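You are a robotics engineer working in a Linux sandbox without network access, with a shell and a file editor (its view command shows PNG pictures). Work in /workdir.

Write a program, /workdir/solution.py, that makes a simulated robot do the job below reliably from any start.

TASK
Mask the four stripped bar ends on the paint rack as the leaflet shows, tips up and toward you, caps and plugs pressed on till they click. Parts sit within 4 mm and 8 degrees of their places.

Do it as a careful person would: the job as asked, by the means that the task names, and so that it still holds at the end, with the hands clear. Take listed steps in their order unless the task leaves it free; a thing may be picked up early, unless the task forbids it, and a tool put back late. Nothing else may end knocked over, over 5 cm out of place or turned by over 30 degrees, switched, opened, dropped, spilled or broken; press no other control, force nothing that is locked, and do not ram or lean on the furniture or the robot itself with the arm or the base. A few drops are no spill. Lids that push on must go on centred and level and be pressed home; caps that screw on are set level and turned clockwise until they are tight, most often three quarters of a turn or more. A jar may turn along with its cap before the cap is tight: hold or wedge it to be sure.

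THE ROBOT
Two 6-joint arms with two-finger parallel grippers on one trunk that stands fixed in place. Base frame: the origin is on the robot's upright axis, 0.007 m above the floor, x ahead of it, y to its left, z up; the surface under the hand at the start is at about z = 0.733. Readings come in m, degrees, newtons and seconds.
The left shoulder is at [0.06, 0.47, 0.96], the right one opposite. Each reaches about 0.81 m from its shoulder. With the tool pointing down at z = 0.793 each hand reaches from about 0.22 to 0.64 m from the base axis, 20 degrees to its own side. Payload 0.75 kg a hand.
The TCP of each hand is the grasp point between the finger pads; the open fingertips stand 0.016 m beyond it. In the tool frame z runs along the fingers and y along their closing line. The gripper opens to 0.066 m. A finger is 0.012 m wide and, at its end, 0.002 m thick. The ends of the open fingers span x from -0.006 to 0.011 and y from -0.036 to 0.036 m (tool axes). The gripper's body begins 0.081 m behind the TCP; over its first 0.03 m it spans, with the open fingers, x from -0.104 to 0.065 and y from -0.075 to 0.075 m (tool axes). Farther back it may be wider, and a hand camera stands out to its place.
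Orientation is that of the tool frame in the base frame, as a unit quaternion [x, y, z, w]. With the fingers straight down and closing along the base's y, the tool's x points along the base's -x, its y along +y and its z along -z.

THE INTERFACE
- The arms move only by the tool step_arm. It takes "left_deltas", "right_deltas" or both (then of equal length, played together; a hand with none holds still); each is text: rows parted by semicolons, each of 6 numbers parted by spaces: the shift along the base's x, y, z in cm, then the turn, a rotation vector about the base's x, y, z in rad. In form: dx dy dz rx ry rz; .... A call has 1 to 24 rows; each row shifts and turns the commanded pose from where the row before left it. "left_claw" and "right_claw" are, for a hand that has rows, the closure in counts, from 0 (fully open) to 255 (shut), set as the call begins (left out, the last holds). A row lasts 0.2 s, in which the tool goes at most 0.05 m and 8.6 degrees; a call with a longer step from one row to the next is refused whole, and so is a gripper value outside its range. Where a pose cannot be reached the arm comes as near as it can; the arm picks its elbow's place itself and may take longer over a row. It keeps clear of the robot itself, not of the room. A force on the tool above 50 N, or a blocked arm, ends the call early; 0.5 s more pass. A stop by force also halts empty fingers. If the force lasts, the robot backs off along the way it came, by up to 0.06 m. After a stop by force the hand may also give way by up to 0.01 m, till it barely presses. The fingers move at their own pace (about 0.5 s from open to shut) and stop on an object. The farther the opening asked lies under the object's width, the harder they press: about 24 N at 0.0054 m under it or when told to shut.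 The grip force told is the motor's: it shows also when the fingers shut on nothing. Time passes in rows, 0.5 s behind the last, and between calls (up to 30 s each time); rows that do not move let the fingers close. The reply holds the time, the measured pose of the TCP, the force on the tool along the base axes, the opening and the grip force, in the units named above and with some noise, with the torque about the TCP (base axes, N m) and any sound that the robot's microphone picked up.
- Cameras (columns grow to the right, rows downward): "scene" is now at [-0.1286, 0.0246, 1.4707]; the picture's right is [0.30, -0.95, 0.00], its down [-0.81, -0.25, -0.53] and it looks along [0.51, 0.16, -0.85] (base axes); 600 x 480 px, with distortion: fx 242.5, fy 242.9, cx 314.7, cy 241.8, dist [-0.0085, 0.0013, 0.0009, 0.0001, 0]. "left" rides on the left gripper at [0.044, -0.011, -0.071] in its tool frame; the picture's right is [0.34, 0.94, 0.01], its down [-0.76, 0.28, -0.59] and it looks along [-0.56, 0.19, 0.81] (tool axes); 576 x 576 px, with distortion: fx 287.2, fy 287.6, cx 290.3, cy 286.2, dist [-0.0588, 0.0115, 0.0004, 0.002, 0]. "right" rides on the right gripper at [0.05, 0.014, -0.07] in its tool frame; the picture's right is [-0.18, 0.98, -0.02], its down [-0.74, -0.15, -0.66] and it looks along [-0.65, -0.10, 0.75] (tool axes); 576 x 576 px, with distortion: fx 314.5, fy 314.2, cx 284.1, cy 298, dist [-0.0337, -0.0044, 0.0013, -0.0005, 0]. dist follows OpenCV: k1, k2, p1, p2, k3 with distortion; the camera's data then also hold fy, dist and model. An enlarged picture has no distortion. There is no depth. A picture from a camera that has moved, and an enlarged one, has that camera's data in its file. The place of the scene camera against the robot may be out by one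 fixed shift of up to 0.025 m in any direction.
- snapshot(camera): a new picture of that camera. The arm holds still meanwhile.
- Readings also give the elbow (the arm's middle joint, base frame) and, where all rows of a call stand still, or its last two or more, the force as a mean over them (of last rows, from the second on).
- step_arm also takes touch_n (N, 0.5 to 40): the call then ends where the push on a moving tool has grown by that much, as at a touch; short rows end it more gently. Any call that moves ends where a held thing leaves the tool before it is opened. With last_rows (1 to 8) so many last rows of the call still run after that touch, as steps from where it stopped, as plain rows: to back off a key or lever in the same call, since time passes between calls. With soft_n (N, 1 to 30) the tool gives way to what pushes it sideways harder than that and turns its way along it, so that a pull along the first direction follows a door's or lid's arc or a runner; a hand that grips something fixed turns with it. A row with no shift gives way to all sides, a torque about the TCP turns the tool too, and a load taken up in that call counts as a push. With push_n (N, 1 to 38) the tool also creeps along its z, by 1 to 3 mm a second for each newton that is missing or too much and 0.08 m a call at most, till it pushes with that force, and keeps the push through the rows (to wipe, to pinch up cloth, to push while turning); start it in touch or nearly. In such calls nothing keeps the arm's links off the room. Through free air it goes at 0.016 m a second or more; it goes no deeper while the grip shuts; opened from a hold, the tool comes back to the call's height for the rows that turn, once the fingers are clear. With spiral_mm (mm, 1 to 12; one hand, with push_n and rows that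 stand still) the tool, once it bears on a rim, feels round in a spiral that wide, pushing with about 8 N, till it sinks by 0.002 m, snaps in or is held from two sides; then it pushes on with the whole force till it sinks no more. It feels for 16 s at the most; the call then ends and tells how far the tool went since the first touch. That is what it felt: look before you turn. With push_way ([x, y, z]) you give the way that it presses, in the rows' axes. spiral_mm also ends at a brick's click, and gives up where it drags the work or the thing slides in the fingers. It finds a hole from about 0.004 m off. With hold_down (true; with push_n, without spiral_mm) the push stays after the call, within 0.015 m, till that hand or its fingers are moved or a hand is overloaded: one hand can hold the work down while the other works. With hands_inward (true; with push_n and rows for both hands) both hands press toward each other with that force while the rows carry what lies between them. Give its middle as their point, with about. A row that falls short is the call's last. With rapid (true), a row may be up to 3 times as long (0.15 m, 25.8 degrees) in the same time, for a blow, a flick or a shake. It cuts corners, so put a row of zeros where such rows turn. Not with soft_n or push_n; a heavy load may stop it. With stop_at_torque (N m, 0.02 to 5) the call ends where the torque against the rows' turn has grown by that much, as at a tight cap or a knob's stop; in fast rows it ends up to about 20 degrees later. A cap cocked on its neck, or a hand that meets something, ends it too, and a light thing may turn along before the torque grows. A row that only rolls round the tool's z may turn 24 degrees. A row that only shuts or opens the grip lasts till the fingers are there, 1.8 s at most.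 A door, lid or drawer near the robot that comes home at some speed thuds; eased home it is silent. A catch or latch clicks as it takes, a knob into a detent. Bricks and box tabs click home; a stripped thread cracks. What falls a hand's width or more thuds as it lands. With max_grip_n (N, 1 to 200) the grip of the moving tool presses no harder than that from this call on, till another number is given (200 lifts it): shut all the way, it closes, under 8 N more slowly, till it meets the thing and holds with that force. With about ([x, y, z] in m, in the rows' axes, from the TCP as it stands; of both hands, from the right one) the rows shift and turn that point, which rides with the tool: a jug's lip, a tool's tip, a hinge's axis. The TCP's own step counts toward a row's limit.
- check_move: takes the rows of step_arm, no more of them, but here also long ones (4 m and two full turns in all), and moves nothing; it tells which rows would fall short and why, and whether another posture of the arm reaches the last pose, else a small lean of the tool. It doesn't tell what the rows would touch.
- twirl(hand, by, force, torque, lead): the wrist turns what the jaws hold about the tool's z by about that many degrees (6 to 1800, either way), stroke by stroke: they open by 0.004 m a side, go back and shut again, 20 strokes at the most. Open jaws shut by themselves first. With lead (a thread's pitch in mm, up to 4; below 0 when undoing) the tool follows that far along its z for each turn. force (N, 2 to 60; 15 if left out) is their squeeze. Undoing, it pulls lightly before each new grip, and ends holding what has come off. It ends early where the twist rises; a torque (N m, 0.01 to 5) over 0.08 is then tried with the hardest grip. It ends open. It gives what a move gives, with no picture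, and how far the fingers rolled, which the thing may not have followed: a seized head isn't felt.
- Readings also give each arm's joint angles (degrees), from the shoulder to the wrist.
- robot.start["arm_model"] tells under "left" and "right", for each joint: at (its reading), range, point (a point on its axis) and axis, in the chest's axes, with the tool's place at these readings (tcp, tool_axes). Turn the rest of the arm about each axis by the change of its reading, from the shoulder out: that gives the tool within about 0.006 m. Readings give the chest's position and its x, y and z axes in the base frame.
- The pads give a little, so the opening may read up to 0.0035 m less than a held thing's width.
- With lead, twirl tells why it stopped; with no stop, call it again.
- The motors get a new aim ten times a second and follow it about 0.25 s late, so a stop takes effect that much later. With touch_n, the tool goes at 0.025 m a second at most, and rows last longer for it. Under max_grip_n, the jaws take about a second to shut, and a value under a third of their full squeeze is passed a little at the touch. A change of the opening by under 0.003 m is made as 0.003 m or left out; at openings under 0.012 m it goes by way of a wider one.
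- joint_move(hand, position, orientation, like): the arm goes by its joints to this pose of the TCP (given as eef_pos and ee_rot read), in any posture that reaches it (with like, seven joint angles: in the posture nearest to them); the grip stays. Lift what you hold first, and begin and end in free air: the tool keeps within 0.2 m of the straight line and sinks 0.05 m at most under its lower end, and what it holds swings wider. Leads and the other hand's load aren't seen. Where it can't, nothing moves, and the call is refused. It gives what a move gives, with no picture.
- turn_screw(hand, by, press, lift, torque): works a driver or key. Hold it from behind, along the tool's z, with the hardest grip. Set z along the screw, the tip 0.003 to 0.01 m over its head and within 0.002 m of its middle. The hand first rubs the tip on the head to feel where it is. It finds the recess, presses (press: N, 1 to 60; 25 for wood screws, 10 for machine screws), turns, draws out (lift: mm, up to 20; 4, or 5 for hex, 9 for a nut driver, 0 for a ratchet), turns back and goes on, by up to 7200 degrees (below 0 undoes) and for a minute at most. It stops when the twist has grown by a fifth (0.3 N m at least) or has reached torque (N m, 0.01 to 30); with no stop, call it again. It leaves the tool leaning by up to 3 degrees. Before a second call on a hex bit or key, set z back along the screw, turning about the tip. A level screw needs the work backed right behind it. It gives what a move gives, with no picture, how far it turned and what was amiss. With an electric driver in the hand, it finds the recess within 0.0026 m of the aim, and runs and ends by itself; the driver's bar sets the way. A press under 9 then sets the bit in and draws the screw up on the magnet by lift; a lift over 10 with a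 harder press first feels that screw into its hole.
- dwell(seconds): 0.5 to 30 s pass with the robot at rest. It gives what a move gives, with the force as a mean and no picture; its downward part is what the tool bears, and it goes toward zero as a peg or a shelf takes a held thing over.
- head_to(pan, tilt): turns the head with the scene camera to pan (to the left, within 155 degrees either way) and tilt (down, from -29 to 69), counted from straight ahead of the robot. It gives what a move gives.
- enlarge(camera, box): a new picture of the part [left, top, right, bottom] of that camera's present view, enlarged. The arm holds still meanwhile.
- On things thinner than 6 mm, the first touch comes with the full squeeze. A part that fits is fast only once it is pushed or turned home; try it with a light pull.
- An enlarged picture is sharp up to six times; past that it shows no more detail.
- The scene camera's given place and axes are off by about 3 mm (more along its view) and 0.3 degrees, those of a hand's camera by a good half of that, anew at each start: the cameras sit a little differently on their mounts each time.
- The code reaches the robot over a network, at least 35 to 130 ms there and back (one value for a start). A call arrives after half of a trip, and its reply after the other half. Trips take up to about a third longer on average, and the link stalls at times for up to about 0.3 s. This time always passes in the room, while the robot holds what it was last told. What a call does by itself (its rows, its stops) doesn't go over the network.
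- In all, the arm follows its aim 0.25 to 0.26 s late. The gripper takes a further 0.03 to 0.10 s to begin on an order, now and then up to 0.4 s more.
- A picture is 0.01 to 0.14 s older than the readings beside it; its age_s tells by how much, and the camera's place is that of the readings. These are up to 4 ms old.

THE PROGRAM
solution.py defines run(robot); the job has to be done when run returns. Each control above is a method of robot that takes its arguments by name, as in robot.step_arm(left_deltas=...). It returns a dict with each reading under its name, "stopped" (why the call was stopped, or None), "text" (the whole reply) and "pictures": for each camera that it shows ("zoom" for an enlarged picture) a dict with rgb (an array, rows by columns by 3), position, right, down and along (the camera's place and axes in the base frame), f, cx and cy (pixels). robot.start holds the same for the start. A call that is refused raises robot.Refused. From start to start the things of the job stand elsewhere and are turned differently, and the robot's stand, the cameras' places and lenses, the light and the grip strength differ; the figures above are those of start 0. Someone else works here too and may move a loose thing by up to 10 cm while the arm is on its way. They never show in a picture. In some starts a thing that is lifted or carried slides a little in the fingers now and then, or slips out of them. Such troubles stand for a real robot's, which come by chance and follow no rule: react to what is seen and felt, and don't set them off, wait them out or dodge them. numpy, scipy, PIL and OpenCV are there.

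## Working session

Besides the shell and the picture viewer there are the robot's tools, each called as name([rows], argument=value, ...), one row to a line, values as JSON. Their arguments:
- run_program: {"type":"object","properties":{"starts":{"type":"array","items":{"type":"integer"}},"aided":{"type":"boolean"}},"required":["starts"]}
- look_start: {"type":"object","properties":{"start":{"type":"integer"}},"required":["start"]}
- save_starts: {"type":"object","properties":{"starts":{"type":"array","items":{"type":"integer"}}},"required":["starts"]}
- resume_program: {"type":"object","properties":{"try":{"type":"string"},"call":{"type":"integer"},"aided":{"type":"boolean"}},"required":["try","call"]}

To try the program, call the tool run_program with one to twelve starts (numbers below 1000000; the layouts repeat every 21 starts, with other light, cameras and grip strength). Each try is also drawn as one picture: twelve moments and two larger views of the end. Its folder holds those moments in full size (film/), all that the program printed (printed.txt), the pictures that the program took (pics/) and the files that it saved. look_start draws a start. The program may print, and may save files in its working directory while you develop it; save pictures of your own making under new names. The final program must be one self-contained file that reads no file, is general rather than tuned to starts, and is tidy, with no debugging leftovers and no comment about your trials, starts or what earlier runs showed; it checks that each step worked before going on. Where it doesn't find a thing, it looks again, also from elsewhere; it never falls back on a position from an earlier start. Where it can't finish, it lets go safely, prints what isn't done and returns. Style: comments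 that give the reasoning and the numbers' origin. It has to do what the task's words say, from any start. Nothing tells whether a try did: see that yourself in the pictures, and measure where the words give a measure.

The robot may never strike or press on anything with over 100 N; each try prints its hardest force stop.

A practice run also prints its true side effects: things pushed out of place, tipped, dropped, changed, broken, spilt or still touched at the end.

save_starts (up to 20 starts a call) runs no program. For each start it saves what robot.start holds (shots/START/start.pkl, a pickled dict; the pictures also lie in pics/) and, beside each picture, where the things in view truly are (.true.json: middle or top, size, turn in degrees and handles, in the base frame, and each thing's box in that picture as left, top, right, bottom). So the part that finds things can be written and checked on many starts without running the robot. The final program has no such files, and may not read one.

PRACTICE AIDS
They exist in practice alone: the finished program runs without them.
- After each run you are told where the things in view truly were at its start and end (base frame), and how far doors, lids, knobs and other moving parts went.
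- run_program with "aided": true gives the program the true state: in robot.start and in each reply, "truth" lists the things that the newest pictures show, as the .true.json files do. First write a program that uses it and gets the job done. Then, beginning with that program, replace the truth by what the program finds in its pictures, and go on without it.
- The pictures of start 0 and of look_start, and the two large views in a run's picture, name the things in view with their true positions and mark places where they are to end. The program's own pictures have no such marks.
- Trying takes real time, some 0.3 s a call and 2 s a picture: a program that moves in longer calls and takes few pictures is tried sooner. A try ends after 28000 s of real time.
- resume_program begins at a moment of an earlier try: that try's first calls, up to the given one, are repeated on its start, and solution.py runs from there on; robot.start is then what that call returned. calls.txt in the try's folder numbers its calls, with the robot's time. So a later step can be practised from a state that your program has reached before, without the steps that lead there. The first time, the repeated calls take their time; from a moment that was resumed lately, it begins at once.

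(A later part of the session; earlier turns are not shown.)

```bash
cd /workdir && cat src/h_arm.py src/i_job.py dev/trace.py tools/build.py tools/lib.py
```

```text
# ---------------------------------------------------------------- moving

class Mishap(Exception):
    """A step did not go as planned; the job takes stock and tries again."""


class Arm:
    """Moves one tool to true poses.

    A joint starts to move only once its command leads it by its friction band. So the rows carry
    that lead along, and turn it round wherever the joint turns round.
    """

    def __init__(self, robot, world, side):
        self.robot, self.world, self.side = robot, world, side
        self.lens = robot.start["pictures"][side]
        self.lead = np.zeros(6)
        self.reply = robot.start
        self.heard = ""

    @property
    def q(self):
        return self.world.joints[self.side] + self.world.x[World.OFFSETS[self.side]]

    @property
    def tool(self):
        return self.world.tool(self.side)[0]

    @property
    def opening(self):
        return self.world.opening[self.side]

    def joints_for(self, tool, roll_near):
        q = arm_joints(self.side, nudged(tool, -self.world.x[World.WOBBLE[self.side]]), roll_near)
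        if not ((q > JOINT_LOW) & (q < JOINT_HIGH)).all():
            raise Mishap("a pose is out of the %s arm's reach" % self.side)
        return q

    def band(self, q):
        """Half the friction band, measured by reversing each joint. The shoulder's grows with its load."""
        out = UPPER_ARM[0] * np.cos(q[1]) + UPPER_ARM[2] * np.sin(q[1]) + FOREARM * np.sin(q[1] + q[2])
        return np.array([.15, .25 + 2.1 * out, .42, .1, .2, .05]) * DEG

    def send(self, rows, opening=None, **options):
        """Play rows of twists (m, rad); returns why they were stopped, or None."""
        if opening is not None:
            options[self.side + "_claw"] = int(np.clip(round(255 * (1 - opening / WIDEST)), 0, 255))
        for first in range(0, len(rows), 24):
            text = ";".join("%.2f %.2f %.2f %.3f %.3f %.3f" % (*row[:3] * 100, *row[3:]) for row in rows[first:first + 24])
            self.reply = self.robot.step_arm(**{self.side + "_deltas": text}, **options)
            self.world.read(self.reply)
            self.heard += self.reply["text"]
            if self.reply["stopped"]:
                break
        return self.reply["stopped"]

    def rows(self, commands):
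        """Rows that take the command from the first of these true joint angles through the others."""
        offsets = self.world.x[World.OFFSETS[self.side]]
        at, rows = arm_pose(self.side, commands[0] - offsets)[0], []
        for q in commands[1:]:
            goal = arm_pose(self.side, q - offsets)[0]
            whole = twist_between(at, goal)
            for left in range(int(max(np.linalg.norm(whole[:3]) / .049, np.linalg.norm(whole[3:]) / .147)), -1, -1):
                row = twist_between(at, goal) / (left + 1)
                rows.append(np.r_[row[:3].round(4), row[3:].round(3)])  # as the robot rounds them
                at = nudged(at, rows[-1])
        return rows

    def follow(self, path, rest=1, **options):
        """Go through a list of true joint angles, then stand still for some rows."""
        q, lead = self.q, self.lead
        commands = [q + lead]
        for goal in path:
            band = self.band(goal)
            lead, q = np.clip(lead + 8 * (goal - q), -band, band), goal
            commands.append(q + lead)
        stopped = self.send(self.rows(commands) + rest * [np.zeros(6)], **options)
        if stopped:
            self.lead = np.zeros(6)
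            raise Mishap("the %s arm was stopped: %s" % (self.side, stopped))
        # A joint that went too far was most likely carried there by the command's jitter.
        shown = np.clip(lead + q - self.q, -band, band)
        self.lead = np.where((self.q - q) * lead > 0, .7 * lead + .3 * shown, shown)

    def line(self, goal, step=15 * MM, **options):
        start, path = self.tool, [self.q]
        whole = twist_between(start, goal)
        n = int(max(np.linalg.norm(whole[:3]) / step, np.linalg.norm(whole[3:]) / .1)) + 1
        for i in range(n):
            path.append(self.joints_for(nudged(start, whole * (i + 1) / n), path[-1][3]))
        self.follow(path[1:], **options)

    def settle(self, goal, point=PAD, axis=EZ, across=.7 * MM, along=1.2 * MM, tries=6):
        """Edge the tool on until its `point` is within these distances of where goal puts it."""
        weight = np.eye(6) / (.8 * DEG)
        weight[:3, :3] = (np.eye(3) - np.outer(axis, axis)) / across + np.outer(axis, axis) / along
        for left in range(tries, -1, -1):
            at_point = weight @ lever(goal[:3, :3] @ point)
            error = at_point @ twist_between(self.tool, goal)
            if max(np.linalg.norm(error[:3]), np.linalg.norm(error[3:])) < 1 or not left:
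                return np.linalg.norm(error[:3])
            # The last mm is left to the wrist and elbow, as the shoulder sticks and then jumps.
            A = at_point @ arm_pose(self.side, self.q)[1]
            shy = np.diag([10, 300 if abs(error).max() < 5 else 10, 20, 10, 10, 10]) ** 2
            change = np.linalg.solve(A.T @ A + shy, A.T @ error)
            change[abs(change) < [3e-4, 1.5e-3, 5e-4, 0, 0, 0]] = 0
            self.follow([self.q + change])

    def grip(self, opening):
        self.send(2 * [np.zeros(6)], opening)

    def picture(self, points=None):
        """A picture from this hand, enlarged on these points if there are any."""
        world, lens = self.world, self.lens
        size = np.shape(lens["rgb"])[0]
        middle, half = np.full(2, size / 2), size / 2
        if points is not None:
            seen = apply(inverse(self.tool @ world.mounts[self.side]), points)
            seen[:, 2] = np.maximum(seen[:, 2], .02)
            pixels = np.clip(lens["f"] * seen[:, :2] / seen[:, 2:] + (lens["cx"], lens["cy"]), 0, size)
            half = min(np.ptp(pixels, axis=0).max() / 2 + lens["f"] * .025 / seen[:, 2].mean(), half)
            middle = np.clip((pixels.min(0) + pixels.max(0)) / 2, half, size - half)
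        box = [int(edge) for edge in np.r_[middle - half, middle + half]]
        picture = Picture(self.side, self.robot.enlarge(camera=self.side, box=box)["pictures"]["zoom"])
        tool = picture.told @ inverse(world.mounts[self.side])
        world.joints[self.side] = refined_joints(self.side, world.joints[self.side], tool)
        world.prepare(picture)
        return picture


# ---------------------------------------------------------------- the job

ORDER = ("spindle", "collar", "bar", "cap", "plug")  # the leaflet's steps 2 to 6
# How far under its width the grip is told to close on each kind, in mm.
SQUEEZE = {"spindle": 8, "collar": 2.0, "bar": 8, "cap": 3.0, "plug": 6}


def leaning(side, x, y, z, azimuth=0, lean=0):
    """A tool pose given for the right arm (m, degrees), mirrored for the left one."""
    mirror = -1 if side == "left" else 1
    return frame([x, mirror * y, z], rot(EZ * mirror * azimuth * DEG) @ rot(EY * (180 - lean) * DEG))


def same_spin(kind, pose, like):
    """A round part's pose, turned about its own axis to be as near to `like` as it can."""
    if kind == "bar":
        return pose
    y = unit(np.cross(pose[:3, 2], like[:3, 0]))
    return frame(pose[:3, 3], np.c_[np.cross(y, pose[:3, 2]), y, pose[:3, 2]])


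class Job:
    def __init__(self, robot):
        self.robot = robot
        self.world = World(robot.start)
        self.arms = {side: Arm(robot, self.world, side) for side in SIDES}
        self.clutter = None

    # ---- getting about

    def travel(self, arm, tool, opening=None):
        """Take a hand, with what it holds, over everything to a pose in free air."""
        world, goal = self.world, arm.joints_for(tool, 0)
        if self.clutter is None:  # nothing is known yet, but the hands start well over the table
            return arm.follow(joint_line(arm.q, goal))
        hand = [finger_points(arm.opening), finger_points(opening or arm.opening)]
        hand += [world.skin(thing.shape, inverse(arm.tool) @ world.pose(thing))[::7]
                 for thing in world.known() if thing.hand == arm.side]
        room = Room(world, self.clutter)
        arm.follow(route(room, arm.side, arm.q, goal, np.vstack(hand + [room.body(arm.side)])), opening=opening)

    def park(self, *sides):
        """Over its own shoulder's line a hand is out of the scene camera's view and the other's way."""
        for side in sides:
            tool = leaning(side, .3, -.45, self.world.table + .31)
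            if np.linalg.norm(self.arms[side].tool[:3, 3] - tool[:3, 3]) > .04:
                self.travel(self.arms[side], tool)

    # ---- looking

    def overview(self):
        """The whole work area from the scene camera, put together from six enlarged parts."""
        self.park(*SIDES)
        corners = np.array([(x, y, self.world.table) for x in (.2, .84) for y in (-.56, .56)])
        pixels = self.wide.project(apply(inverse(self.wide.told), corners))
        low, high = np.maximum(pixels.min(0), 0), np.minimum(pixels.max(0), self.wide.size)
        tile = self.wide.size * ((high - low) / (2.85, 1.9) / self.wide.size).max()
        boxes = [np.r_[u, v, u + tile[0], v + tile[1]] for v in (low[1], high[1] - tile[1])
                 for u in np.linspace(low[0], high[0] - tile[0], 3)]
        picture = Picture("scene", stitched([
            self.robot.enlarge(camera="scene", box=[int(edge) for edge in box])["pictures"]["zoom"] for box in boxes]))
        self.world.prepare(picture)
        return picture

    def get_to_know(self):
        world = self.world
        self.park(*SIDES)
        self.robot.head_to(pan=0, tilt=50)
        self.wide = Picture("scene", self.robot.snapshot(camera="scene")["pictures"]["scene"])
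        picture = self.overview()
        find_upright(world, picture)
        self.clutter = Clutter(world, picture)
        # Views that differ in every joint, so that each joint's offset shows by itself.
        views = ((.3, -.33, .25, 20, 0), (.38, -.38, .17, 80, 22), (.47, -.28, .19, 135, 0),
                 (.36, -.13, .18, -60, 18), (.42, -.12, .17, 20, 22))
        for side, arm in self.arms.items():
            for x, y, height, azimuth, lean in views:
                self.travel(arm, leaning(side, x, y, world.table + height, azimuth, lean))
                world.observe(arm.picture(), world.known())
            self.park(side)
        self.clutter = Clutter(world, picture)

    def look(self, arm, *bodies):
        """Look closely at some (kind, pose) and learn from all that shows; returns the picture and the sightings."""
        picture = arm.picture(np.vstack([self.world.skin(SHAPES[kind], pose)[::10] for kind, pose in bodies]))
        return picture, self.world.observe(picture, self.world.known())

    # ---- seats

    def mounted(self, kind, number):
        return next((thing for thing in self.world.known(kind) if thing.seat == number), None)

    def seat_on(self, kind, number):
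        """What a part is mounted on, and its pose in that thing's frame (unscaled)."""
        if kind == "spindle":
            return self.world.rack, frame(pin_foot(number) * MM)
        if kind == "plug":
            home = on_bend(BEND) + (TIP_LENGTH - STEM) * TIP_AXIS
            return self.mounted("bar", number), frame(home * MM, rot(EY * (np.pi / 2 - BEND)))
        return self.mounted("spindle", number), frame(EZ * (SPINDLE_HEIGHT - TRAVEL[kind]) * MM, rot(EZ * np.pi))

    def seat(self, kind, number):
        """A part's pose when it is home. What isn't mounted yet is taken to be in its place."""
        base, local = self.seat_on(kind, number)
        under = self.world.pose(base) if base else self.seat("bar" if kind == "plug" else "spindle", number)
        pose = under @ frame(local[:3, 3] * self.world.scale, local[:3, :3])
        if kind == "bar":  # square to the rack, whichever way its spindle is turned
            pose = same_spin("spindle", pose, self.world.pose(self.world.rack) @ local)
        return pose

    def way_off(self, kind, seat):
        """From a seat back to where the part hangs 18 mm clear of it."""
        return seat[:3, 2] * (TRAVEL[kind] * self.world.scale + 18) * MM

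    # ---- handling

    def pick(self, arm, thing, carry):
        world, kind = self.world, thing.kind
        width = WIDTH[kind] * world.scale * MM
        self.park(*(side for side in SIDES if side != arm.side))
        self.travel(arm, shifted(carry.start @ inverse(carry.held), EZ * HOVER), width + 2 * PLAY)
        world.loosen(thing.slot, spread([.7, .7, 0], [0, 0, .5]))
        if thing not in self.look(arm, (kind, carry.start))[1]:
            thing.known = False
            raise Mishap("the %s isn't where it was" % kind)
        tool = same_spin(kind, world.pose(thing), carry.start) @ inverse(carry.held)
        arm.settle(shifted(tool, EZ * HOVER), across=1.5 * MM, along=6 * MM)
        arm.line(shifted(tool, EZ * MM), 8 * MM)
        arm.settle(tool, across=1 * MM, along=1 * MM)
        arm.grip(width - SQUEEZE[kind] * MM)
        held = inverse(arm.tool) @ tool @ carry.held
        turn = rot(EY * twist_between(carry.held, held)[4])
        slid = (apply(held @ inverse(carry.held), PAD) - PAD) * [1, 0, 1]
        held = frame(PAD + slid, turn) @ frame(-PAD) @ carry.held
        to_origin = lever(held[:3, 3] - PAD)
        world.put_in_hand(thing, arm.side, held, to_origin @ spread([.7, .4, .7], [1, 2, 1]) @ to_origin.T)
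        arm.line(shifted(arm.tool, EZ * HOVER), 10 * MM)
        if thing not in self.look(arm, (kind, world.pose(thing)))[1]:
            raise Mishap("the %s isn't in the hand" % kind)

    def aim(self, arm, thing, pose):
        """The tool pose that puts the held part at this pose, and the part's origin in the tool."""
        now = self.world.pose(thing)
        held = inverse(arm.tool) @ now
        return same_spin(thing.kind, pose, now) @ inverse(held), held[:3, 3]

    def let_go(self, arm, thing, way):
        arm.grip(WIDTH[thing.kind] * self.world.scale * MM + 2 * PLAY)
        arm.line(shifted(arm.tool, way), 10 * MM)

    def set_down(self, arm, thing, carry):
        world, kind = self.world, thing.kind
        self.travel(arm, shifted(carry.end @ inverse(carry.held), EZ * 25 * MM))
        self.look(arm, (kind, world.pose(thing)))
        tool, point = self.aim(arm, thing, carry.end)
        arm.line(shifted(tool, EZ * 4 * MM), 8 * MM)
        arm.settle(shifted(tool, EZ * 3 * MM), point, across=3 * MM, along=2 * MM)
        arm.line(tool)
        pose = world.pose(thing)
        world.put_on_table(thing, standing(kind, np.r_[pose[:2, 3], world.table], heading(pose[:3, 0])), 2)
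        self.let_go(arm, thing, EZ * HOVER)

    def mount(self, arm, thing, carry, number):
        world, kind = self.world, thing.kind
        way = self.way_off(kind, carry.end)
        travel = TRAVEL[kind] * world.scale * MM
        self.travel(arm, shifted(carry.end @ inverse(carry.held), way))
        for gap in (6 * MM, 2.5 * MM):
            seat = self.seat(kind, number)
            self.look(arm, (kind, world.pose(thing)), (kind, shifted(seat, seat[:3, 2] * travel / 3)))
            seat = self.seat(kind, number)
            axis = seat[:3, 2]
            home, point = self.aim(arm, thing, seat)
            if gap > 5 * MM:
                arm.line(shifted(home, axis * (travel + gap)), 6 * MM)
            arm.settle(shifted(home, axis * (travel + gap)), point, axis, .7 * MM, 2 * MM)
        arm.line(shifted(home, axis * (travel - 6 * MM)), 5 * MM)
        self.look(arm, (kind, world.pose(thing)))
        arm.line(home, 5 * MM)
        if kind in ("cap", "plug"):
            self.press(arm, thing, axis)
        base, local = self.seat_on(kind, number)
        world.put_on(thing, base, local, spread([.5, .5, 1.5], [1, 1, 2]))
        thing.seat = number
        self.let_go(arm, thing, way)
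        self.look(arm, (kind, seat))

    def press(self, arm, thing, axis):
        arm.send(10 * [np.zeros(6)], push_n=15, push_way=[float(v) for v in -axis])
        arm.lead = np.zeros(6)

    def next_carry(self, kind):
        """The part to move next, its carry, and the seat that it goes to (None: to the table)."""
        world = self.world
        parts = [thing for thing in world.known(kind) if thing.seat is None]
        numbers = [number for number in (1, 2, 0, 3) if not self.mounted(kind, number)]
        room = Room(world, self.clutter)
        planner = Planner(room, kind)
        rooms = {part: Room(world, self.clutter, part) for part in parts}
        starts = {part: planner.stations(rooms[part], world.pose(part)) for part in parts}
        seats = {n: self.seat(kind, n) for n in numbers}
        ends = {n: planner.stations(room, seat, self.way_off(kind, seat)) for n, seat in seats.items()}
        direct = {(part, n): planner.carry(starts[part], ends[n]) for part in parts for n in numbers}
        pairs = min((list(zip(order, numbers)) for order in permutations(parts)),
                    key=lambda pairs: sum(min(direct[pair].cost, 9) for pair in pairs))
        part, number = min(pairs, key=lambda pair: direct[pair].cost > 7)
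        if direct[part, number].cost > 7:
            relay = planner.by_way_of_table(rooms[part], starts[part], ends[number])
            if relay.cost < direct[part, number].cost:
                return part, relay, None
        if not direct[part, number].side:
            raise Mishap("no way to carry the %s" % kind)
        return part, direct[part, number], number

    def run(self):
        self.get_to_know()
        for kind in ORDER:
            while not all(self.mounted(kind, number) for number in range(4)):
                thing, carry, number = self.next_carry(kind)
                arm = self.arms[carry.side]
                self.pick(arm, thing, carry)
                if number is None:
                    self.set_down(arm, thing, carry)
                else:
                    self.mount(arm, thing, carry, number)
        self.park(*SIDES)


def run(robot):
    cv2.setNumThreads(1)
    Job(robot).run()


# ================================================================ development tracing
import pickle as _pk, time as _tm, traceback as _tb
np.set_printoptions(suppress=True, linewidth=220)
class _D: n=0; job=None; depth=0; clock=0; log=[]
def say(*a): print('%4d %6.1f '%(_D.n,_D.clock)+'  '*_D.depth,*a,file=open('say.txt','a'))
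def _nm(t): return '%s%d'%(t.kind,(t.slot.start-56)//6%4)
def _tw(t): return '%s %s'%((t[:3]/MM).round(1),(t[3:]/DEG).round(1))
def _s(a):
    if isinstance(a,Thing): return _nm(a)
    if isinstance(a,Arm): return a.side
    if isinstance(a,Carry): return 'carry(%s %.1f pitch %.0f from %s to %s)'%(a.side,a.cost,np.degrees(np.arctan2(-a.held[0,2],-a.held[2,2])),a.start[:3,3].round(3),a.end[:3,3].round(3)) if a.side else 'none'
    if isinstance(a,(tuple,list)): return '('+','.join(_s(x) for x in a)+')'
    if isinstance(a,np.ndarray): return str(a[:3,3].round(4)) if a.shape==(4,4) else str(a.round(3)) if a.size<7 else '..'
    if isinstance(a,float): return '%.4g'%a
    if isinstance(a,(Picture,dict)): return '.'
    return str(a)
class _Robot:
    def __init__(s,r): s._r=r; s.start=r.start; s.Refused=r.Refused
    def __getattr__(s,name):
        def f(**k):
            r=getattr(s._r,name)(**k);_D.n+=1;_D.clock=r.get('clock',_D.clock);_D.log.append((name,k,{a:b for a,b in r.items() if a not in('pictures','truth')}))
            if 'truth' in r: _D.truth=r['truth']
            if name=='step_arm':
                ex=[l for l in r['text'].split('\n') if not l.startswith(('left_','right_','clock','chest','head','truth'))]
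                if ex or r['stopped']: say('!!',r['stopped'],ex)
            return r
        return f
def _wrap(cls,name,after=None,quiet=False):
    if not hasattr(cls,name): return
    f=getattr(cls,name)
    def g(self,*a,**k):
        if not quiet: say(name,*[_s(x) for x in a])
        _D.depth+=not quiet;n0=_D.n;t0=_tm.process_time()
        try: r=f(self,*a,**k)
        except Mishap as e:
            if not hasattr(e,'said'): e.said=1;say('MISHAP',e)
            raise
        finally: _D.depth-=not quiet
        if after: after(self,r,a,k,_D.n-n0,_tm.process_time()-t0)
        return r
    setattr(cls,name,g)
def _overlay(W,p,seen,tag=''):
    im=(255*(p.rgb/255.)**.75).astype(np.uint8)
    for t in W.known():
        if any(c[0] is t for c in p.covers):
            for u in p.outline(t.shape,W.expected(p,t)[0],t)[1]: cv2.circle(im,tuple(int(a) for a in u*16),10 if p.camera=='scene' else 18,(0,255,0) if t in seen else (255,0,255),-1,cv2.LINE_AA,4)
    cv2.imwrite('o%04d%s.jpg'%(_D.n,tag),im[:,:,::-1],[cv2.IMWRITE_JPEG_QUALITY,88])
_obs=World.observe
def _observe(W,p,things):
    x0=W.x.copy();seen=_obs(W,p,things);miss=[_nm(t) for t in things if t not in seen and W.in_view(p,t) is not None]
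    say('see',p.camera,' '.join('%s:%.0f/%.0f'%(_nm(t),s.quality*100,(s.misfit(W.expected(p,t)[0])**2).sum()) for t,s in seen.items()),'MISS '+','.join(miss) if miss else '',*(['wob',_tw(W.x[W.WOBBLE[p.camera]])] if p.camera!='scene' else []),*['| %s moved %s'%(_nm(t),_tw((W.x-x0)[t.slot])) for t in seen if t.hand or np.abs((W.x-x0)[t.slot][:3]).max()>.7*MM and _D.n>45])
    _overlay(W,p,seen);return seen
World.observe=_observe
def _F(a): return 'F %s w %.1f/%.1f'%(np.array(a.reply[a.side+'_ft_force']),a.opening/MM,a.reply[a.side+'_gripper_force'])
_wrap(Arm,'settle',lambda s,r,a,k,n,t:say('settle',n,_tw(twist_between(a[0],s.tool)),'q',(s.q/DEG).round()),True)
_wrap(Arm,'line',lambda s,r,a,k,n,t:say('line',a[0][:3,3].round(4),_tw(twist_between(a[0],s.tool)),_F(s)),True)
_wrap(Arm,'grip',lambda s,r,a,k,n,t:say('grip %.1f'%(a[0]/MM),_F(s)),True)
_wrap(Job,'travel',lambda s,r,a,k,n,t:say('travel',a[0].side,a[1][:3,3].round(3),_tw(twist_between(a[1],a[0].tool)),'q',(a[0].q/DEG).round(),'cpu %.1f'%t),True)
for _n in('pick','set_down','mount','press','get_to_know','overview','take_stock','square_up','clear_way'): _wrap(Job,_n)
_wrap(Job,'next_carry',lambda s,r,a,k,n,t:say('PLAN',_s(r),'cpu %.1f'%t),True)
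_wrap(Job,'get_to_know',lambda s,r,a,k,n,t:say('known',len(s.world.known()),'off',(s.world.x[:12]/DEG).round(2),'sd',(np.sqrt(np.diag(s.world.P))[:12]/DEG).round(2),'z %.4f k %.4f'%(s.world.table,s.world.scale)) or cv2.imwrite('clutter.png',np.vstack([s.clutter.bare[::-1,::-1]*255,np.uint8(np.sqrt(s.clutter.height[::-1,::-1]/.3)*255)])),True)
_init=Job.__init__
def _ji(s,r): _D.job=s;_init(s,r)
Job.__init__=_ji
def _snap(J):
    W=J.world;return dict(n=_D.n,x=W.x.copy(),P=W.P.copy(),mounts=W.mounts,joints=dict(W.joints),opening=dict(W.opening),last=dict(W.last_look),things=[{k:v for k,v in t.__dict__.items() if k!='shape'} for t in W.things],clutter=J.clutter.__dict__,wide={k:v for k,v in J.wide.__dict__.items() if k not in('rgb','smooth','covers')},arms={h:dict({k:v for k,v in a.__dict__.items() if k not in('robot','world','reply','lens')},lens={k:(np.zeros((576,576,0)) if k=='rgb' else v) for k,v in a.lens.items()}) for h,a in J.arms.items()},clock=_D.clock)
def _restore(S,robot):
    J=Job.__new__(Job);W=World.__new__(World);_D.job=J;J.robot=robot;J.world=W;W.x,W.P,W.mounts,W.joints,W.opening,W.last_look=[S[k] for k in('x','P','mounts','joints','opening','last')];W.things=[]
    for d in S['things']: t=Thing(d['kind'],d['slot']);t.__dict__.update(d);W.things.append(t)
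    W.rack,W.holder=W.things[:2];J.clutter=Clutter.__new__(Clutter);J.clutter.__dict__.update(S['clutter']);J.wide=Picture.__new__(Picture);J.wide.__dict__.update(S['wide']);J.arms={}
    for h in SIDES:
        class R: start=dict(robot.start if robot else {},pictures={h:S['arms'][h]['lens']})
        a=J.arms[h]=Arm(R,W,h);a.robot=robot;a.__dict__.update(S['arms'][h])
    if hasattr(J,'fresh'): J.fresh()
    _D.n=S['n'];return J
_nc=Job.next_carry
def _next(J,*a,**k):
    if J.robot: _pk.dump(_snap(J),open('s%04d.pkl'%_D.n,'wb'))
    return _nc(J,*a,**k)
Job.next_carry=_next
_run=run
def run(robot):
    robot=_Robot(robot);t0=_tm.time()
    try:
        if RESUME:
            cv2.setNumThreads(1);J=_restore(_pk.load(open(RESUME,'rb')),robot);J.world.read(robot.start);J.get_to_know=lambda:None;(experiment if 'experiment' in globals() else Job.run)(J)
        else: _run(robot)
    except Exception: say(_tb.format_exc());print(_tb.format_exc()[-300:])
    finally: _pk.dump(_D.log,open('log.pkl','wb'));say('END cpu %.0f real %.0f'%(_tm.process_time(),_tm.time()-t0))
import sys,glob
# build.py final | dev [snapshot.pkl|-] [experiment.py]
s=''.join(open(f).read() for f in sorted(glob.glob('/workdir/src/*.py')));a=sys.argv[1:]+['-','-']
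if a[0]!='final':
    s+=open('/workdir/dev/trace.py').read()+'RESUME=%r\n'%(None if a[1]=='-' else '/workdir/'+a[1])
    if a[2:] and a[2]!='-': s+=open(a[2]).read()
compile(s,'s','exec');open('/workdir/solution.py','w').write(s);print(s.count('\n'),'lines')
import sys,glob; sys.path[:0]=['/workdir/tools','/workdir/dev']
def src(*names):
    g={}
    for f in sorted(glob.glob('/workdir/src/*.py')):
        if not names or f.split('/')[-1][0] in names[0]: exec(compile(open(f).read(),f,'exec'),g)
    return {k:v for k,v in g.items() if not k.startswith('__')}
```

```bash
cd /workdir && ls runs/010_start3 | head -80; cat runs/010_start4/say.txt | cut -c1-220 | head -150
```

```text
calls.txt
clutter.png
film
film.png
log.pkl
o0012.jpg
o0014.jpg
o0016.jpg
o0019.jpg
o0021.jpg
o0024.jpg
o0026.jpg
o0028.jpg
o0031.jpg
o0033.jpg
o0036.jpg
o0047.jpg
o0049.jpg
o0051.jpg
o0058.jpg
o0062.jpg
o0065.jpg
o0071.jpg
o0074.jpg
o0082.jpg
o0088.jpg
o0092.jpg
o0094.jpg
o0105.jpg
o0107.jpg
o0111.jpg
o0114.jpg
o0118.jpg
o0120.jpg
o0132.jpg
o0134.jpg
o0137.jpg
o0141.jpg
o0145.jpg
o0147.jpg
o0159.jpg
o0161.jpg
o0164.jpg
o0167.jpg
o0171.jpg
o0173.jpg
o0185.jpg
o0187.jpg
o0191.jpg
o0195.jpg
o0199.jpg
o0202.jpg
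o0214.jpg
o0216.jpg
o0220.jpg
o0223.jpg
pics
printed.txt
s0034.pkl
s0062.pkl
s0092.pkl
s0118.pkl
s0145.pkl
s0171.pkl
s0199.pkl
say.txt
solution.py
   0    0.0  get_to_know
   1    4.2    !! None ["left joints allow a turn about the tool's z of: [170.0, -170.0]"]
   1    4.2    travel left [0.3  0.45 1.05] [ 1.  -0.8  9.1] [-1.1  0.3  0.3] q [ -4. -22. 112.  -1.  90.  -4.] cpu 0.0
   2    6.5    !! None ["right joints allow a turn about the tool's z of: [170.0, -180.0]"]
   2    6.5    travel right [ 0.3  -0.45  1.05] [0.7 2.2 2.3] [ 0.5 -0.  -0.1] q [  5. -22. 114.   0.  88.   5.] cpu 0.0
   4    7.7    overview
  11   13.8    !! None ["left joints allow a turn about the tool's z of: [180.0, -160.0]"]
  11   13.8    travel left [0.3  0.33 0.99] [-0.4  1.  -3.4] [-0.1 -0.2 -0.4] q [-30. -14. 119.   0.  75. -10.] cpu 0.0
  12   13.8    see left spindle2:41/3 MISS spindle3 wob [-0.1  0.  -0. ] [ 0. -0. -0.]
  13   17.7    !! None ["left joints allow a turn about the tool's z of: [80.0, -260.0]"]
  13   17.7    travel left [0.38  0.38  0.929] [-3.7  0.8 -2.2] [-0.5  1.2  0. ] q [ -3.  -2. 122. -26.  59.  91.] cpu 0.0
  14   17.7    see left spindle3:77/10 MISS spindle2 wob [-0.   0.1  0.3] [-0. -0. -0.]
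  15   20.6    !! None ["left joints allow a turn about the tool's z of: [60.0, -280.0]"]
  15   20.6    travel left [0.47 0.28 0.94] [-0.4  0.5 -5.6] [-0.6  1.1 -0.2] q [-24.  22.  84.  -1.  75. 111.] cpu 0.0
  16   20.6    see left plug3:48/5 MISS holder3,plug1,spindle2,bar0,plug2,spindle3,collar0,bar1 wob [-0.2  0.2 -0.2] [ 0.1 -0.  -0. ]
  17   26.2    !! None ["left joints allow a turn about the tool's z of: [220.0, -120.0]"]
  18   29.4    !! None ["left joints allow a turn about the tool's z of: [290.0, -50.0]"]
  18   29.4    travel left [0.36  0.13  0.924] [ 0.4 -0.   1.4] [ 1.5  2.5 -0. ] q [ -55.   29.   77.   15.   85. -117.] cpu 0.0
  19   29.4    see left  MISS spindle2,spindle3,bar1 wob [-0.  0. -0.] [ 0. -0. -0.]
  20   32.7    !! None ["left joints allow a turn about the tool's z of: [210.0, -130.0]"]
  20   32.7    travel left [0.42  0.12  0.914] [-1.8  1.5 -6.9] [0.3 2.5 0.2] q [-48.  21.  93.  11.  49. -34.] cpu 0.0
  21   32.7    see left  MISS rack2,holder3,spindle2,bar0,plug2,spindle3,collar0,bar1,plug3 wob [-0.  0. -0.] [ 0. -0. -0.]
  22   36.0    !! None ["left joints allow a turn about the tool's z of: [180.0, -160.0]"]
  22   36.0    travel left [0.3   0.45  1.054] [ 4.1 -2.4  9.1] [-0.7 -1.   0.2] q [ -5. -22. 112.  -1.  89.  -5.] cpu 0.0
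  23   38.2    !! None ["right joints allow a turn about the tool's z of: [160.0, -180.0]"]
  23   38.2    travel right [ 0.3   -0.33   0.994] [-1.7 -3.  -1.1] [-0.2  0.4 -0.1] q [ 30. -14. 118.   0.  76.  10.] cpu 0.0
  24   38.2    see right collar3:78/1 cap0:62/2 cap3:56/4 bar3:61/5 spindle0:71/1 spindle1:68/1 plug0:65/1 holder3:99/1 plug1:54/1  wob [ 0.1 -0.   0.1] [ 0.  0. -0.]
  25   42.2    !! None ["right joints allow a turn about the tool's z of: [260.0, -80.0]"]
  25   42.2    travel right [ 0.38  -0.38   0.909] [-1.6  1.2 -3.7] [ 0.7  1.  -0.2] q [  3.   0. 124.  28.  55. -93.] cpu 0.0
  26   42.2    see right collar3:79/1 cap1:74/1 cap2:77/1 cap0:73/1 cap3:74/0 collar2:76/1 spindle1:77/0 bar2:64/1 bar3:70/1 spindle0:79/3 rack2:79/1 plug0:79/2  wob [ 0.1 -0.1  0.1] [ 0. -0. -0.]
  27   45.4    !! None ["right joints allow a turn about the tool's z of: [280.0, -60.0]"]
  27   45.4    travel right [ 0.47  -0.28   0.929] [-1.1 -1.  -7.9] [-0.   1.5  0.3] q [  25.   23.   86.    1.   73. -111.] cpu 0.0
  28   45.4    see right cap1:70/0 collar3:70/2 cap0:73/0 collar0:81/1 plug1:71/0 plug3:78/1 plug2:76/1 plug0:73/0 holder3:95/3 bar2:58/2 cap2:64/4 spindle1:61/2 bar3:64/2 rack2:80/1 cap3:72/2 bar0:77/2 spindle0:71/1 MIS
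  29   51.1    !! None ["right joints allow a turn about the tool's z of: [110.0, -230.0]"]
  30   53.7    !! None ["right joints allow a turn about the tool's z of: [50.0, -290.0]"]
  30   53.7    travel right [ 0.36  -0.13   0.918] [ 2.5 -1.9 -2.5] [-1.8  2.7  0. ] q [ 55.  29.  77. -15.  84. 117.] cpu 0.0
  31   53.7    see right collar1:75/0 collar2:75/0 cap2:81/0 cap1:83/1 cap3:68/1 cap0:71/4 collar3:67/1 spindle1:85/1 bar2:77/1 rack2:85/2  wob [0.2 0.1 0.3] [0.  0.1 0. ]
  32   57.1    !! None ["right joints allow a turn about the tool's z of: [140.0, -210.0]"]
  32   57.1    travel right [ 0.42  -0.12   0.909] [-0.8  0.8 -2. ] [-0.1  2.3 -0.6] q [ 48.  22.  92. -12.  49.  35.] cpu 0.0
  33   57.1    see right collar0:72/1 collar1:78/0 collar2:66/0 cap1:76/0 cap2:77/0 collar3:72/0 bar2:85/2 plug3:82/0 spindle1:79/1 bar0:64/3 rack2:80/2 plug2:83/0 holder3:99/1 spindle2:69/6 bar1:58/7  wob [0.1 0.2 0.4] 
  34   60.5    !! None ["right joints allow a turn about the tool's z of: [170.0, -180.0]"]
  34   60.5    travel right [ 0.3  -0.45  1.05] [ 2.8  0.6 10.2] [ 0.6 -0.9  0. ] q [  4. -23. 112.   0.  89.   4.] cpu 0.0
  34   60.5  known 22 off [ 0.33  0.35  0.56  2.48  3.21  5.96 -1.76  0.06 -0.17 -0.84 -0.43 -0.92] sd [0.25 0.33 0.38 0.16 0.3  0.4  0.18 0.16 0.21 0.07 0.18 0.25] z 0.7401 k 0.9982
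  34   60.5  PLAN (spindle1,carry(right 1.1 pitch 16 from [ 0.438 -0.197  0.74 ] to [ 0.59  -0.192  0.756]),1) cpu 0.1
  34   60.5  pick right spindle1 carry(right 1.1 pitch 16 from [ 0.438 -0.197  0.74 ] to [ 0.59  -0.192  0.756])
  35   63.8    !! None ["right joints allow a turn about the tool's z of: [180.0, -170.0]"]
  35   63.8    travel right [ 0.439 -0.197  0.841] [-7.8 -2.1 -9.3] [-0.5  1.1  0. ] q [ 36.  23. 105.   2.  37.  -6.] cpu 0.0
  36   63.8    see right cap1:82/1 collar3:74/0 collar2:80/1 cap2:74/1 spindle1:72/1  wob [-0.1  0.3 -0.2] [0.1 0.  0. ]
  37   64.9    !! None ["right joints allow a turn about the tool's z of: [180.0, -170.0]"]
  37   64.9    settle 1 [ 1.  -0.1  1.1] [ 0.2 -0.3 -0.1] q [ 35.  23. 104.   2.  37.  -6.]
  38   66.9    !! None ["right joints allow a turn about the tool's z of: [180.0, -170.0]"]
  38   66.9    line [ 0.4386 -0.1967  0.7975] [-0.3 -0.3 -0.4] [-0.   0.1 -0.3] F [3.7 2.5 5.4] w 31.2/0.0
  38   66.9    settle 0 [-0.3 -0.3  0.6] [-0.   0.1 -0.3] q [ 35.  28. 105.   2.  31.  -6.]
  39   68.6    !! None ["right joints allow a turn about the tool's z of: [180.0, -170.0]"]
  39   68.6    grip 13.1 F [3.8 2.6 5. ] w 19.8/28.1
  40   70.3    !! None ["right joints allow a turn about the tool's z of: [180.0, -170.0]"]
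  40   70.3    line [ 0.4379 -0.197   0.8402] [0.6 0.4 0.9] [-0.1 -0.3  0.4] F [-1.7 -1.5 -8.8] w 19.8/28.3
  41   70.3    see right collar3:79/0 collar2:81/0 spindle1:74/0 rack2:66/1  wob [ 0.   0.3 -0.3] [0.  0.1 0. ] | spindle1 moved [-0.3 -0.1 -0.3] [ 0.2 -0.3 -0.1]
  41   70.3  mount right spindle1 carry(right 1.1 pitch 16 from [ 0.438 -0.197  0.74 ] to [ 0.59  -0.192  0.756]) 1
  42   73.7    !! None ["right joints allow a turn about the tool's z of: [170.0, -170.0]"]
  42   73.7    travel right [ 0.591 -0.192  0.856] [  0.   -0.5 -11. ] [-0.5  0.8 -0. ] q [28. 46. 60. -0. 58.  0.] cpu 0.0
  43   73.7    see right spindle1:73/0 rack2:86/1  wob [ 0.2  0.2 -0.1] [ 0. -0.  0.] | spindle1 moved [-0.1  0.  -0.2] [ 0.  0. -0.]
  44   74.8    !! None ["right joints allow a turn about the tool's z of: [170.0, -170.0]"]
  44   74.8    line [ 0.5891 -0.1927  0.8433] [2.2 1.4 1.4] [ 0.  -0.2 -0.3] F [23.9 13.  -1.6] w 19.8/28.7
  45   75.8    !! None ["right joints allow a turn about the tool's z of: [170.0, -170.0]"]
  46   76.7    !! None ["right joints allow a turn about the tool's z of: [170.0, -170.0]"]
  47   77.7    !! None ["right joints allow a turn about the tool's z of: [170.0, -170.0]"]
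  48   78.8    !! None ["right joints allow a turn about the tool's z of: [170.0, -170.0]"]
  48   78.8    settle 4 [-0.4  0.4 -0.8] [-0.1 -0.1  0.1] q [28. 46. 61.  0. 57.  0.]
  49   78.8    see right spindle1:73/0 rack2:84/1  wob [ 0.2  0.1 -0.3] [ 0. -0.  0.] | spindle1 moved [-0. -0. -0.] [ 0. -0. -0.]
  50   79.9    !! None ["right joints allow a turn about the tool's z of: [170.0, -170.0]"]
  51   80.9    !! None ["right joints allow a turn about the tool's z of: [170.0, -170.0]"]
  51   80.9    settle 2 [-0.3 -0.5  1. ] [-0.  -0.2  0.1] q [28. 46. 62.  0. 56.  0.]
  52   82.0    !! None ["right joints allow a turn about the tool's z of: [170.0, -170.0]"]
  52   82.0    line [ 0.5892 -0.1926  0.8312] [-0.9 -0.7 -3.8] [ 0.3 -0.1 -0.2] F [6.4 3.7 5.5] w 19.8/28.2
  53   82.0    see right rack2:86/0 spindle1:71/0  wob [ 0.2  0.3 -0.3] [ 0. -0. -0.] | spindle1 moved [-0.1  0.   0. ] [ 0.  -0.1 -0. ]
  54   83.7    !! None ["right joints allow a turn about the tool's z of: [170.0, -170.0]"]
  54   83.7    line [ 0.5892 -0.1925  0.811 ] [-0.3  0.   1.7] [-0.1  0.2  0. ] F [-12.1  -8.6   7.7] w 19.8/28.6
  55   86.0    !! None ["right joints allow a turn about the tool's z of: [170.0, -170.0]"]
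  55   86.0    grip 31.0 F [1.2 0.5 1.5] w 30.8/0.0
  56   87.7    !! None ["right joints allow a turn about the tool's z of: [170.0, -170.0]"]
  56   87.7    line [ 0.5889 -0.1925  0.8569] [-0.7  0.7 -2.3] [-0.2  0.2 -0.1] F [-3.7 -2.5 -8.7] w 30.8/0.1
  57   87.7    see right rack2:87/1 spindle1:70/0  wob [ 0.2  0.1 -0.4] [ 0. -0.  0.] | spindle1 moved [-0.1  0.   1.5] [-0.1 -0.1 -0. ]
  57   87.7  PLAN (spindle0,carry(right 1.0 pitch 8 from [ 0.431 -0.429  0.741] to [ 0.576 -0.251  0.757]),0) cpu 0.1
  57   87.7  pick right spindle0 carry(right 1.0 pitch 8 from [ 0.431 -0.429  0.741] to [ 0.576 -0.251  0.757])
  58   91.9    !! None ["right joints allow a turn about the tool's z of: [180.0, -170.0]"]
  58   91.9    travel right [ 0.433 -0.429  0.841] [ 1.2  3.5 11.4] [ 0.5 -0.9  0.1] q [  6.  11. 119.   1.  41.  -5.] cpu 0.0
  59   91.9    see right bar3:82/1 spindle0:77/1  wob [ 0.2 -0.2 -0.2] [-0. -0. -0.]
  60   93.0    !! None ["right joints allow a turn about the tool's z of: [180.0, -170.0]"]
  61   94.0    !! None ["right joints allow a turn about the tool's z of: [180.0, -170.0]"]
  62   95.0    !! None ["right joints allow a turn about the tool's z of: [180.0, -170.0]"]
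  63   95.9    !! None ["right joints allow a turn about the tool's z of: [180.0, -170.0]"]
  64   96.9    !! None ["right joints allow a turn about the tool's z of: [180.0, -170.0]"]
  65   97.9    !! None ["right joints allow a turn about the tool's z of: [180.0, -170.0]"]
  65   97.9    settle 6 [-1.4 -1.1 10.1] [ 0.3 -0.7  0.1] q [  6.  11. 119.   1.  41.  -6.]
  66  100.1    !! None ["right joints allow a turn about the tool's z of: [180.0, -170.0]"]
  66  100.1    line [ 0.4333 -0.4283  0.7973] [-1.1 -0.4  2.4] [-0.1 -0.3  0. ] F [4.3 0.8 5.3] w 30.8/0.1
  67  101.0    !! None ["right joints allow a turn about the tool's z of: [180.0, -170.0]"]
  68  102.0    !! None ["right joints allow a turn about the tool's z of: [180.0, -170.0]"]
  69  103.0    !! None ["right joints allow a turn about the tool's z of: [180.0, -170.0]"]
  69  103.0    settle 3 [0.7 0.  0.2] [ 0.1 -0.5 -0.2] q [  6.  19. 121.   1.  31.  -5.]
  70  104.2    !! None ["right joints allow a turn about the tool's z of: [180.0, -170.0]"]
  70  104.2    grip 13.0 F [-10.3  -2.1   0.7] w 19.8/28.4
  71  106.0    !! None ["right joints allow a turn about the tool's z of: [180.0, -170.0]"]
  71  106.0    line [ 0.4341 -0.4284  0.8415] [ 0.9 -0.4  1.2] [-0.2 -0.2  0.3] F [-2.8 -0.7 -9.9] w 19.8/29.3
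  72  106.0    see right bar3:80/1 spindle0:75/0  wob [ 0.1 -0.1 -0.3] [-0. -0. -0.] | spindle0 moved [ 0.3 -0.1 -0.2] [ 0.2 -0.1 -0. ]
  72  106.0  mount right spindle0 carry(right 1.0 pitch 8 from [ 0.431 -0.429  0.741] to [ 0.576 -0.251  0.757]) 0
  73  109.9    !! None ["right joints allow a turn about the tool's z of: [180.0, -170.0]"]
  73  109.9    travel right [ 0.578 -0.25   0.856] [ -2.7   0.9 -14.3] [-0.2  0.8 -0. ] q [23. 44. 65.  1. 64. -5.] cpu 0.0
  74  109.9    see right spindle1:82/1 bar2:80/3 spindle0:73/0  wob [ 0.2  0.2 -0.2] [-0.  0. -0.] | spindle0 moved [-0.   0.  -0.3] [ 0. -0. -0.]
  75  111.0    !! None ["right joints allow a turn about the tool's z of: [180.0, -170.0]"]
  75  111.0    line [ 0.5787 -0.2498  0.8445] [-0.9 -2.  -1.7] [-0.2  0.9  0.1] F [-4.1 -0.9 -6.2] w 19.8/28.8
  76  112.0    !! None ["right joints allow a turn about the tool's z of: [180.0, -170.0]"]
  77  113.0    !! None ["right joints allow a turn about the tool's z of: [180.0, -170.0]"]
  78  113.9    !! None ["right joints allow a turn about the tool's z of: [180.0, -170.0]"]
  79  114.9    !! None ["right joints allow a turn about the tool's z of: [180.0, -170.0]"]
  79  114.9    settle 4 [-0.1 -0.4  0.3] [ 0.   0.1 -0.1] q [23. 43. 65.  1. 63. -5.]
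  80  114.9    see right bar2:79/2 spindle0:73/0 cap1:76/1 spindle1:75/1  wob [ 0.2  0.3 -0.1] [-0.1  0.   0.1] | spindle0 moved [0. 0. 0.] [0. 0. 0.]
  81  116.0    !! None ["right joints allow a turn about the tool's z of: [180.0, -170.0]"]
  82  117.0    !! None ["right joints allow a turn about the tool's z of: [180.0, -170.0]"]
  83  118.0    !! None ["right joints allow a turn about the tool's z of: [180.0, -170.0]"]
  84  119.0    !! None ["right joints allow a turn about the tool's z of: [180.0, -170.0]"]
  85  119.9    !! None ["right joints allow a turn about the tool's z of: [180.0, -170.0]"]
  86  120.9    !! None ["right joints allow a turn about the tool's z of: [180.0, -170.0]"]
  86  120.9    settle 6 [-0.2  0.6 -2.8] [ 0.1  0.4 -0.2] q [23. 44. 65.  1. 63. -5.]
  87  122.1    !! None ["right joints allow a turn about the tool's z of: [180.0, -170.0]"]
  87  122.1    line [ 0.5787 -0.2498  0.8325] [0.9 0.2 1.4] [ 0.1 -0.2  0.1] F [6.1 2.  6.1] w 19.8/28.9
  88  122.1    see right spindle0:57/19 spindle1:77/1  wob [ 0.2  0.1 -0.2] [-0.1  0.   0.1] | spindle0 moved [ 0.1 -0.1 -0.1] [0.1 0.2 0.2]
  89  124.0    !! None ["right joints allow a turn about the tool's z of: [180.0, -170.0]"]
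  89  124.0    line [ 0.5787 -0.2498  0.8123] [-0.8 -0.4  1.8] [ 0.1 -0.4  0.1] F [8.2 3.  6.1] w 19.8/29.3
  90  125.6    !! None ["right joints allow a turn about the tool's z of: [180.0, -170.0]"]
  90  125.6    grip 31.0 F [-3.2 -1.2 -0.8] w 30.8/0.1
  91  127.3    !! None ["right joints allow a turn about the tool's z of: [180.0, -170.0]"]
  91  127.3    line [ 0.5781 -0.2504  0.8583] [-1.   0.3 -1.1] [-0.2  0.5 -0.2] F [-2.8 -2.8 -7.6] w 30.8/0.2
  92  127.3    see right spindle0:73/1 spindle1:75/0  wob [ 0.2  0.1 -0.3] [-0.   0.   0.1] | spindle0 moved [-0.2  0.3  1.8] [-0.2 -0.1 -0. ]
  92  127.3  PLAN (spindle3,carry(right 3.6 pitch 56 from [0.425 0.158 0.742] to [ 0.615 -0.074  0.758]),3) cpu 0.0
  92  127.3  pick right spindle3 carry(right 3.6 pitch 56 from [0.425 0.158 0.742] to [ 0.615 -0.074  0.758])
  93  131.5    !! None ["right joints allow a turn about the tool's z of: [120.0, -230.0]"]
  93  131.5    travel right [0.421 0.154 0.841] [  0.1  -2.4 -12. ] [-1.1 -0.1  0.1] q [ 63.  58.  58. -45.  14.  50.] cpu 0.0
  94  131.5    see right bar1:72/1 spindle2:77/3 spindle3:81/0  wob [0.1 0.1 0.3] [-0.  0. -0.]
  95  132.6    !! None ["right joints allow a turn about the tool's z of: [120.0, -230.0]"]
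  96  133.6    !! None ["right joints allow a turn about the tool's z of: [120.0, -230.0]"]
  97  134.6    !! None ["right joints allow a turn about the tool's z of: [120.0, -230.0]"]
  98  135.5    !! None ["right joints allow a turn about the tool's z of: [120.0, -220.0]"]
  99  136.5    !! None ["right joints allow a turn about the tool's z of: [120.0, -230.0]"]
 100  137.5    !! None ["right joints allow a turn about the tool's z of: [120.0, -230.0]"]
 100  137.5    settle 6 [-1.2  0.5 -8.7] [-0.5 -0.2 -0. ] q [ 63.  58.  57. -45.  15.  51.]
 101  139.2    !! None ["right joints allow a turn about the tool's z of: [110.0, -240.0]"]
 101  139.2    line [0.421  0.1533 0.7972] [ 0.7 -0.8  2.6] [-0.1  0.1 -0.1] F [ -4.4 -13.8   9.7] w 30.8/0.1
 102  140.2    !! None ["right joints allow a turn about the tool's z of: [110.0, -240.0]"]
```

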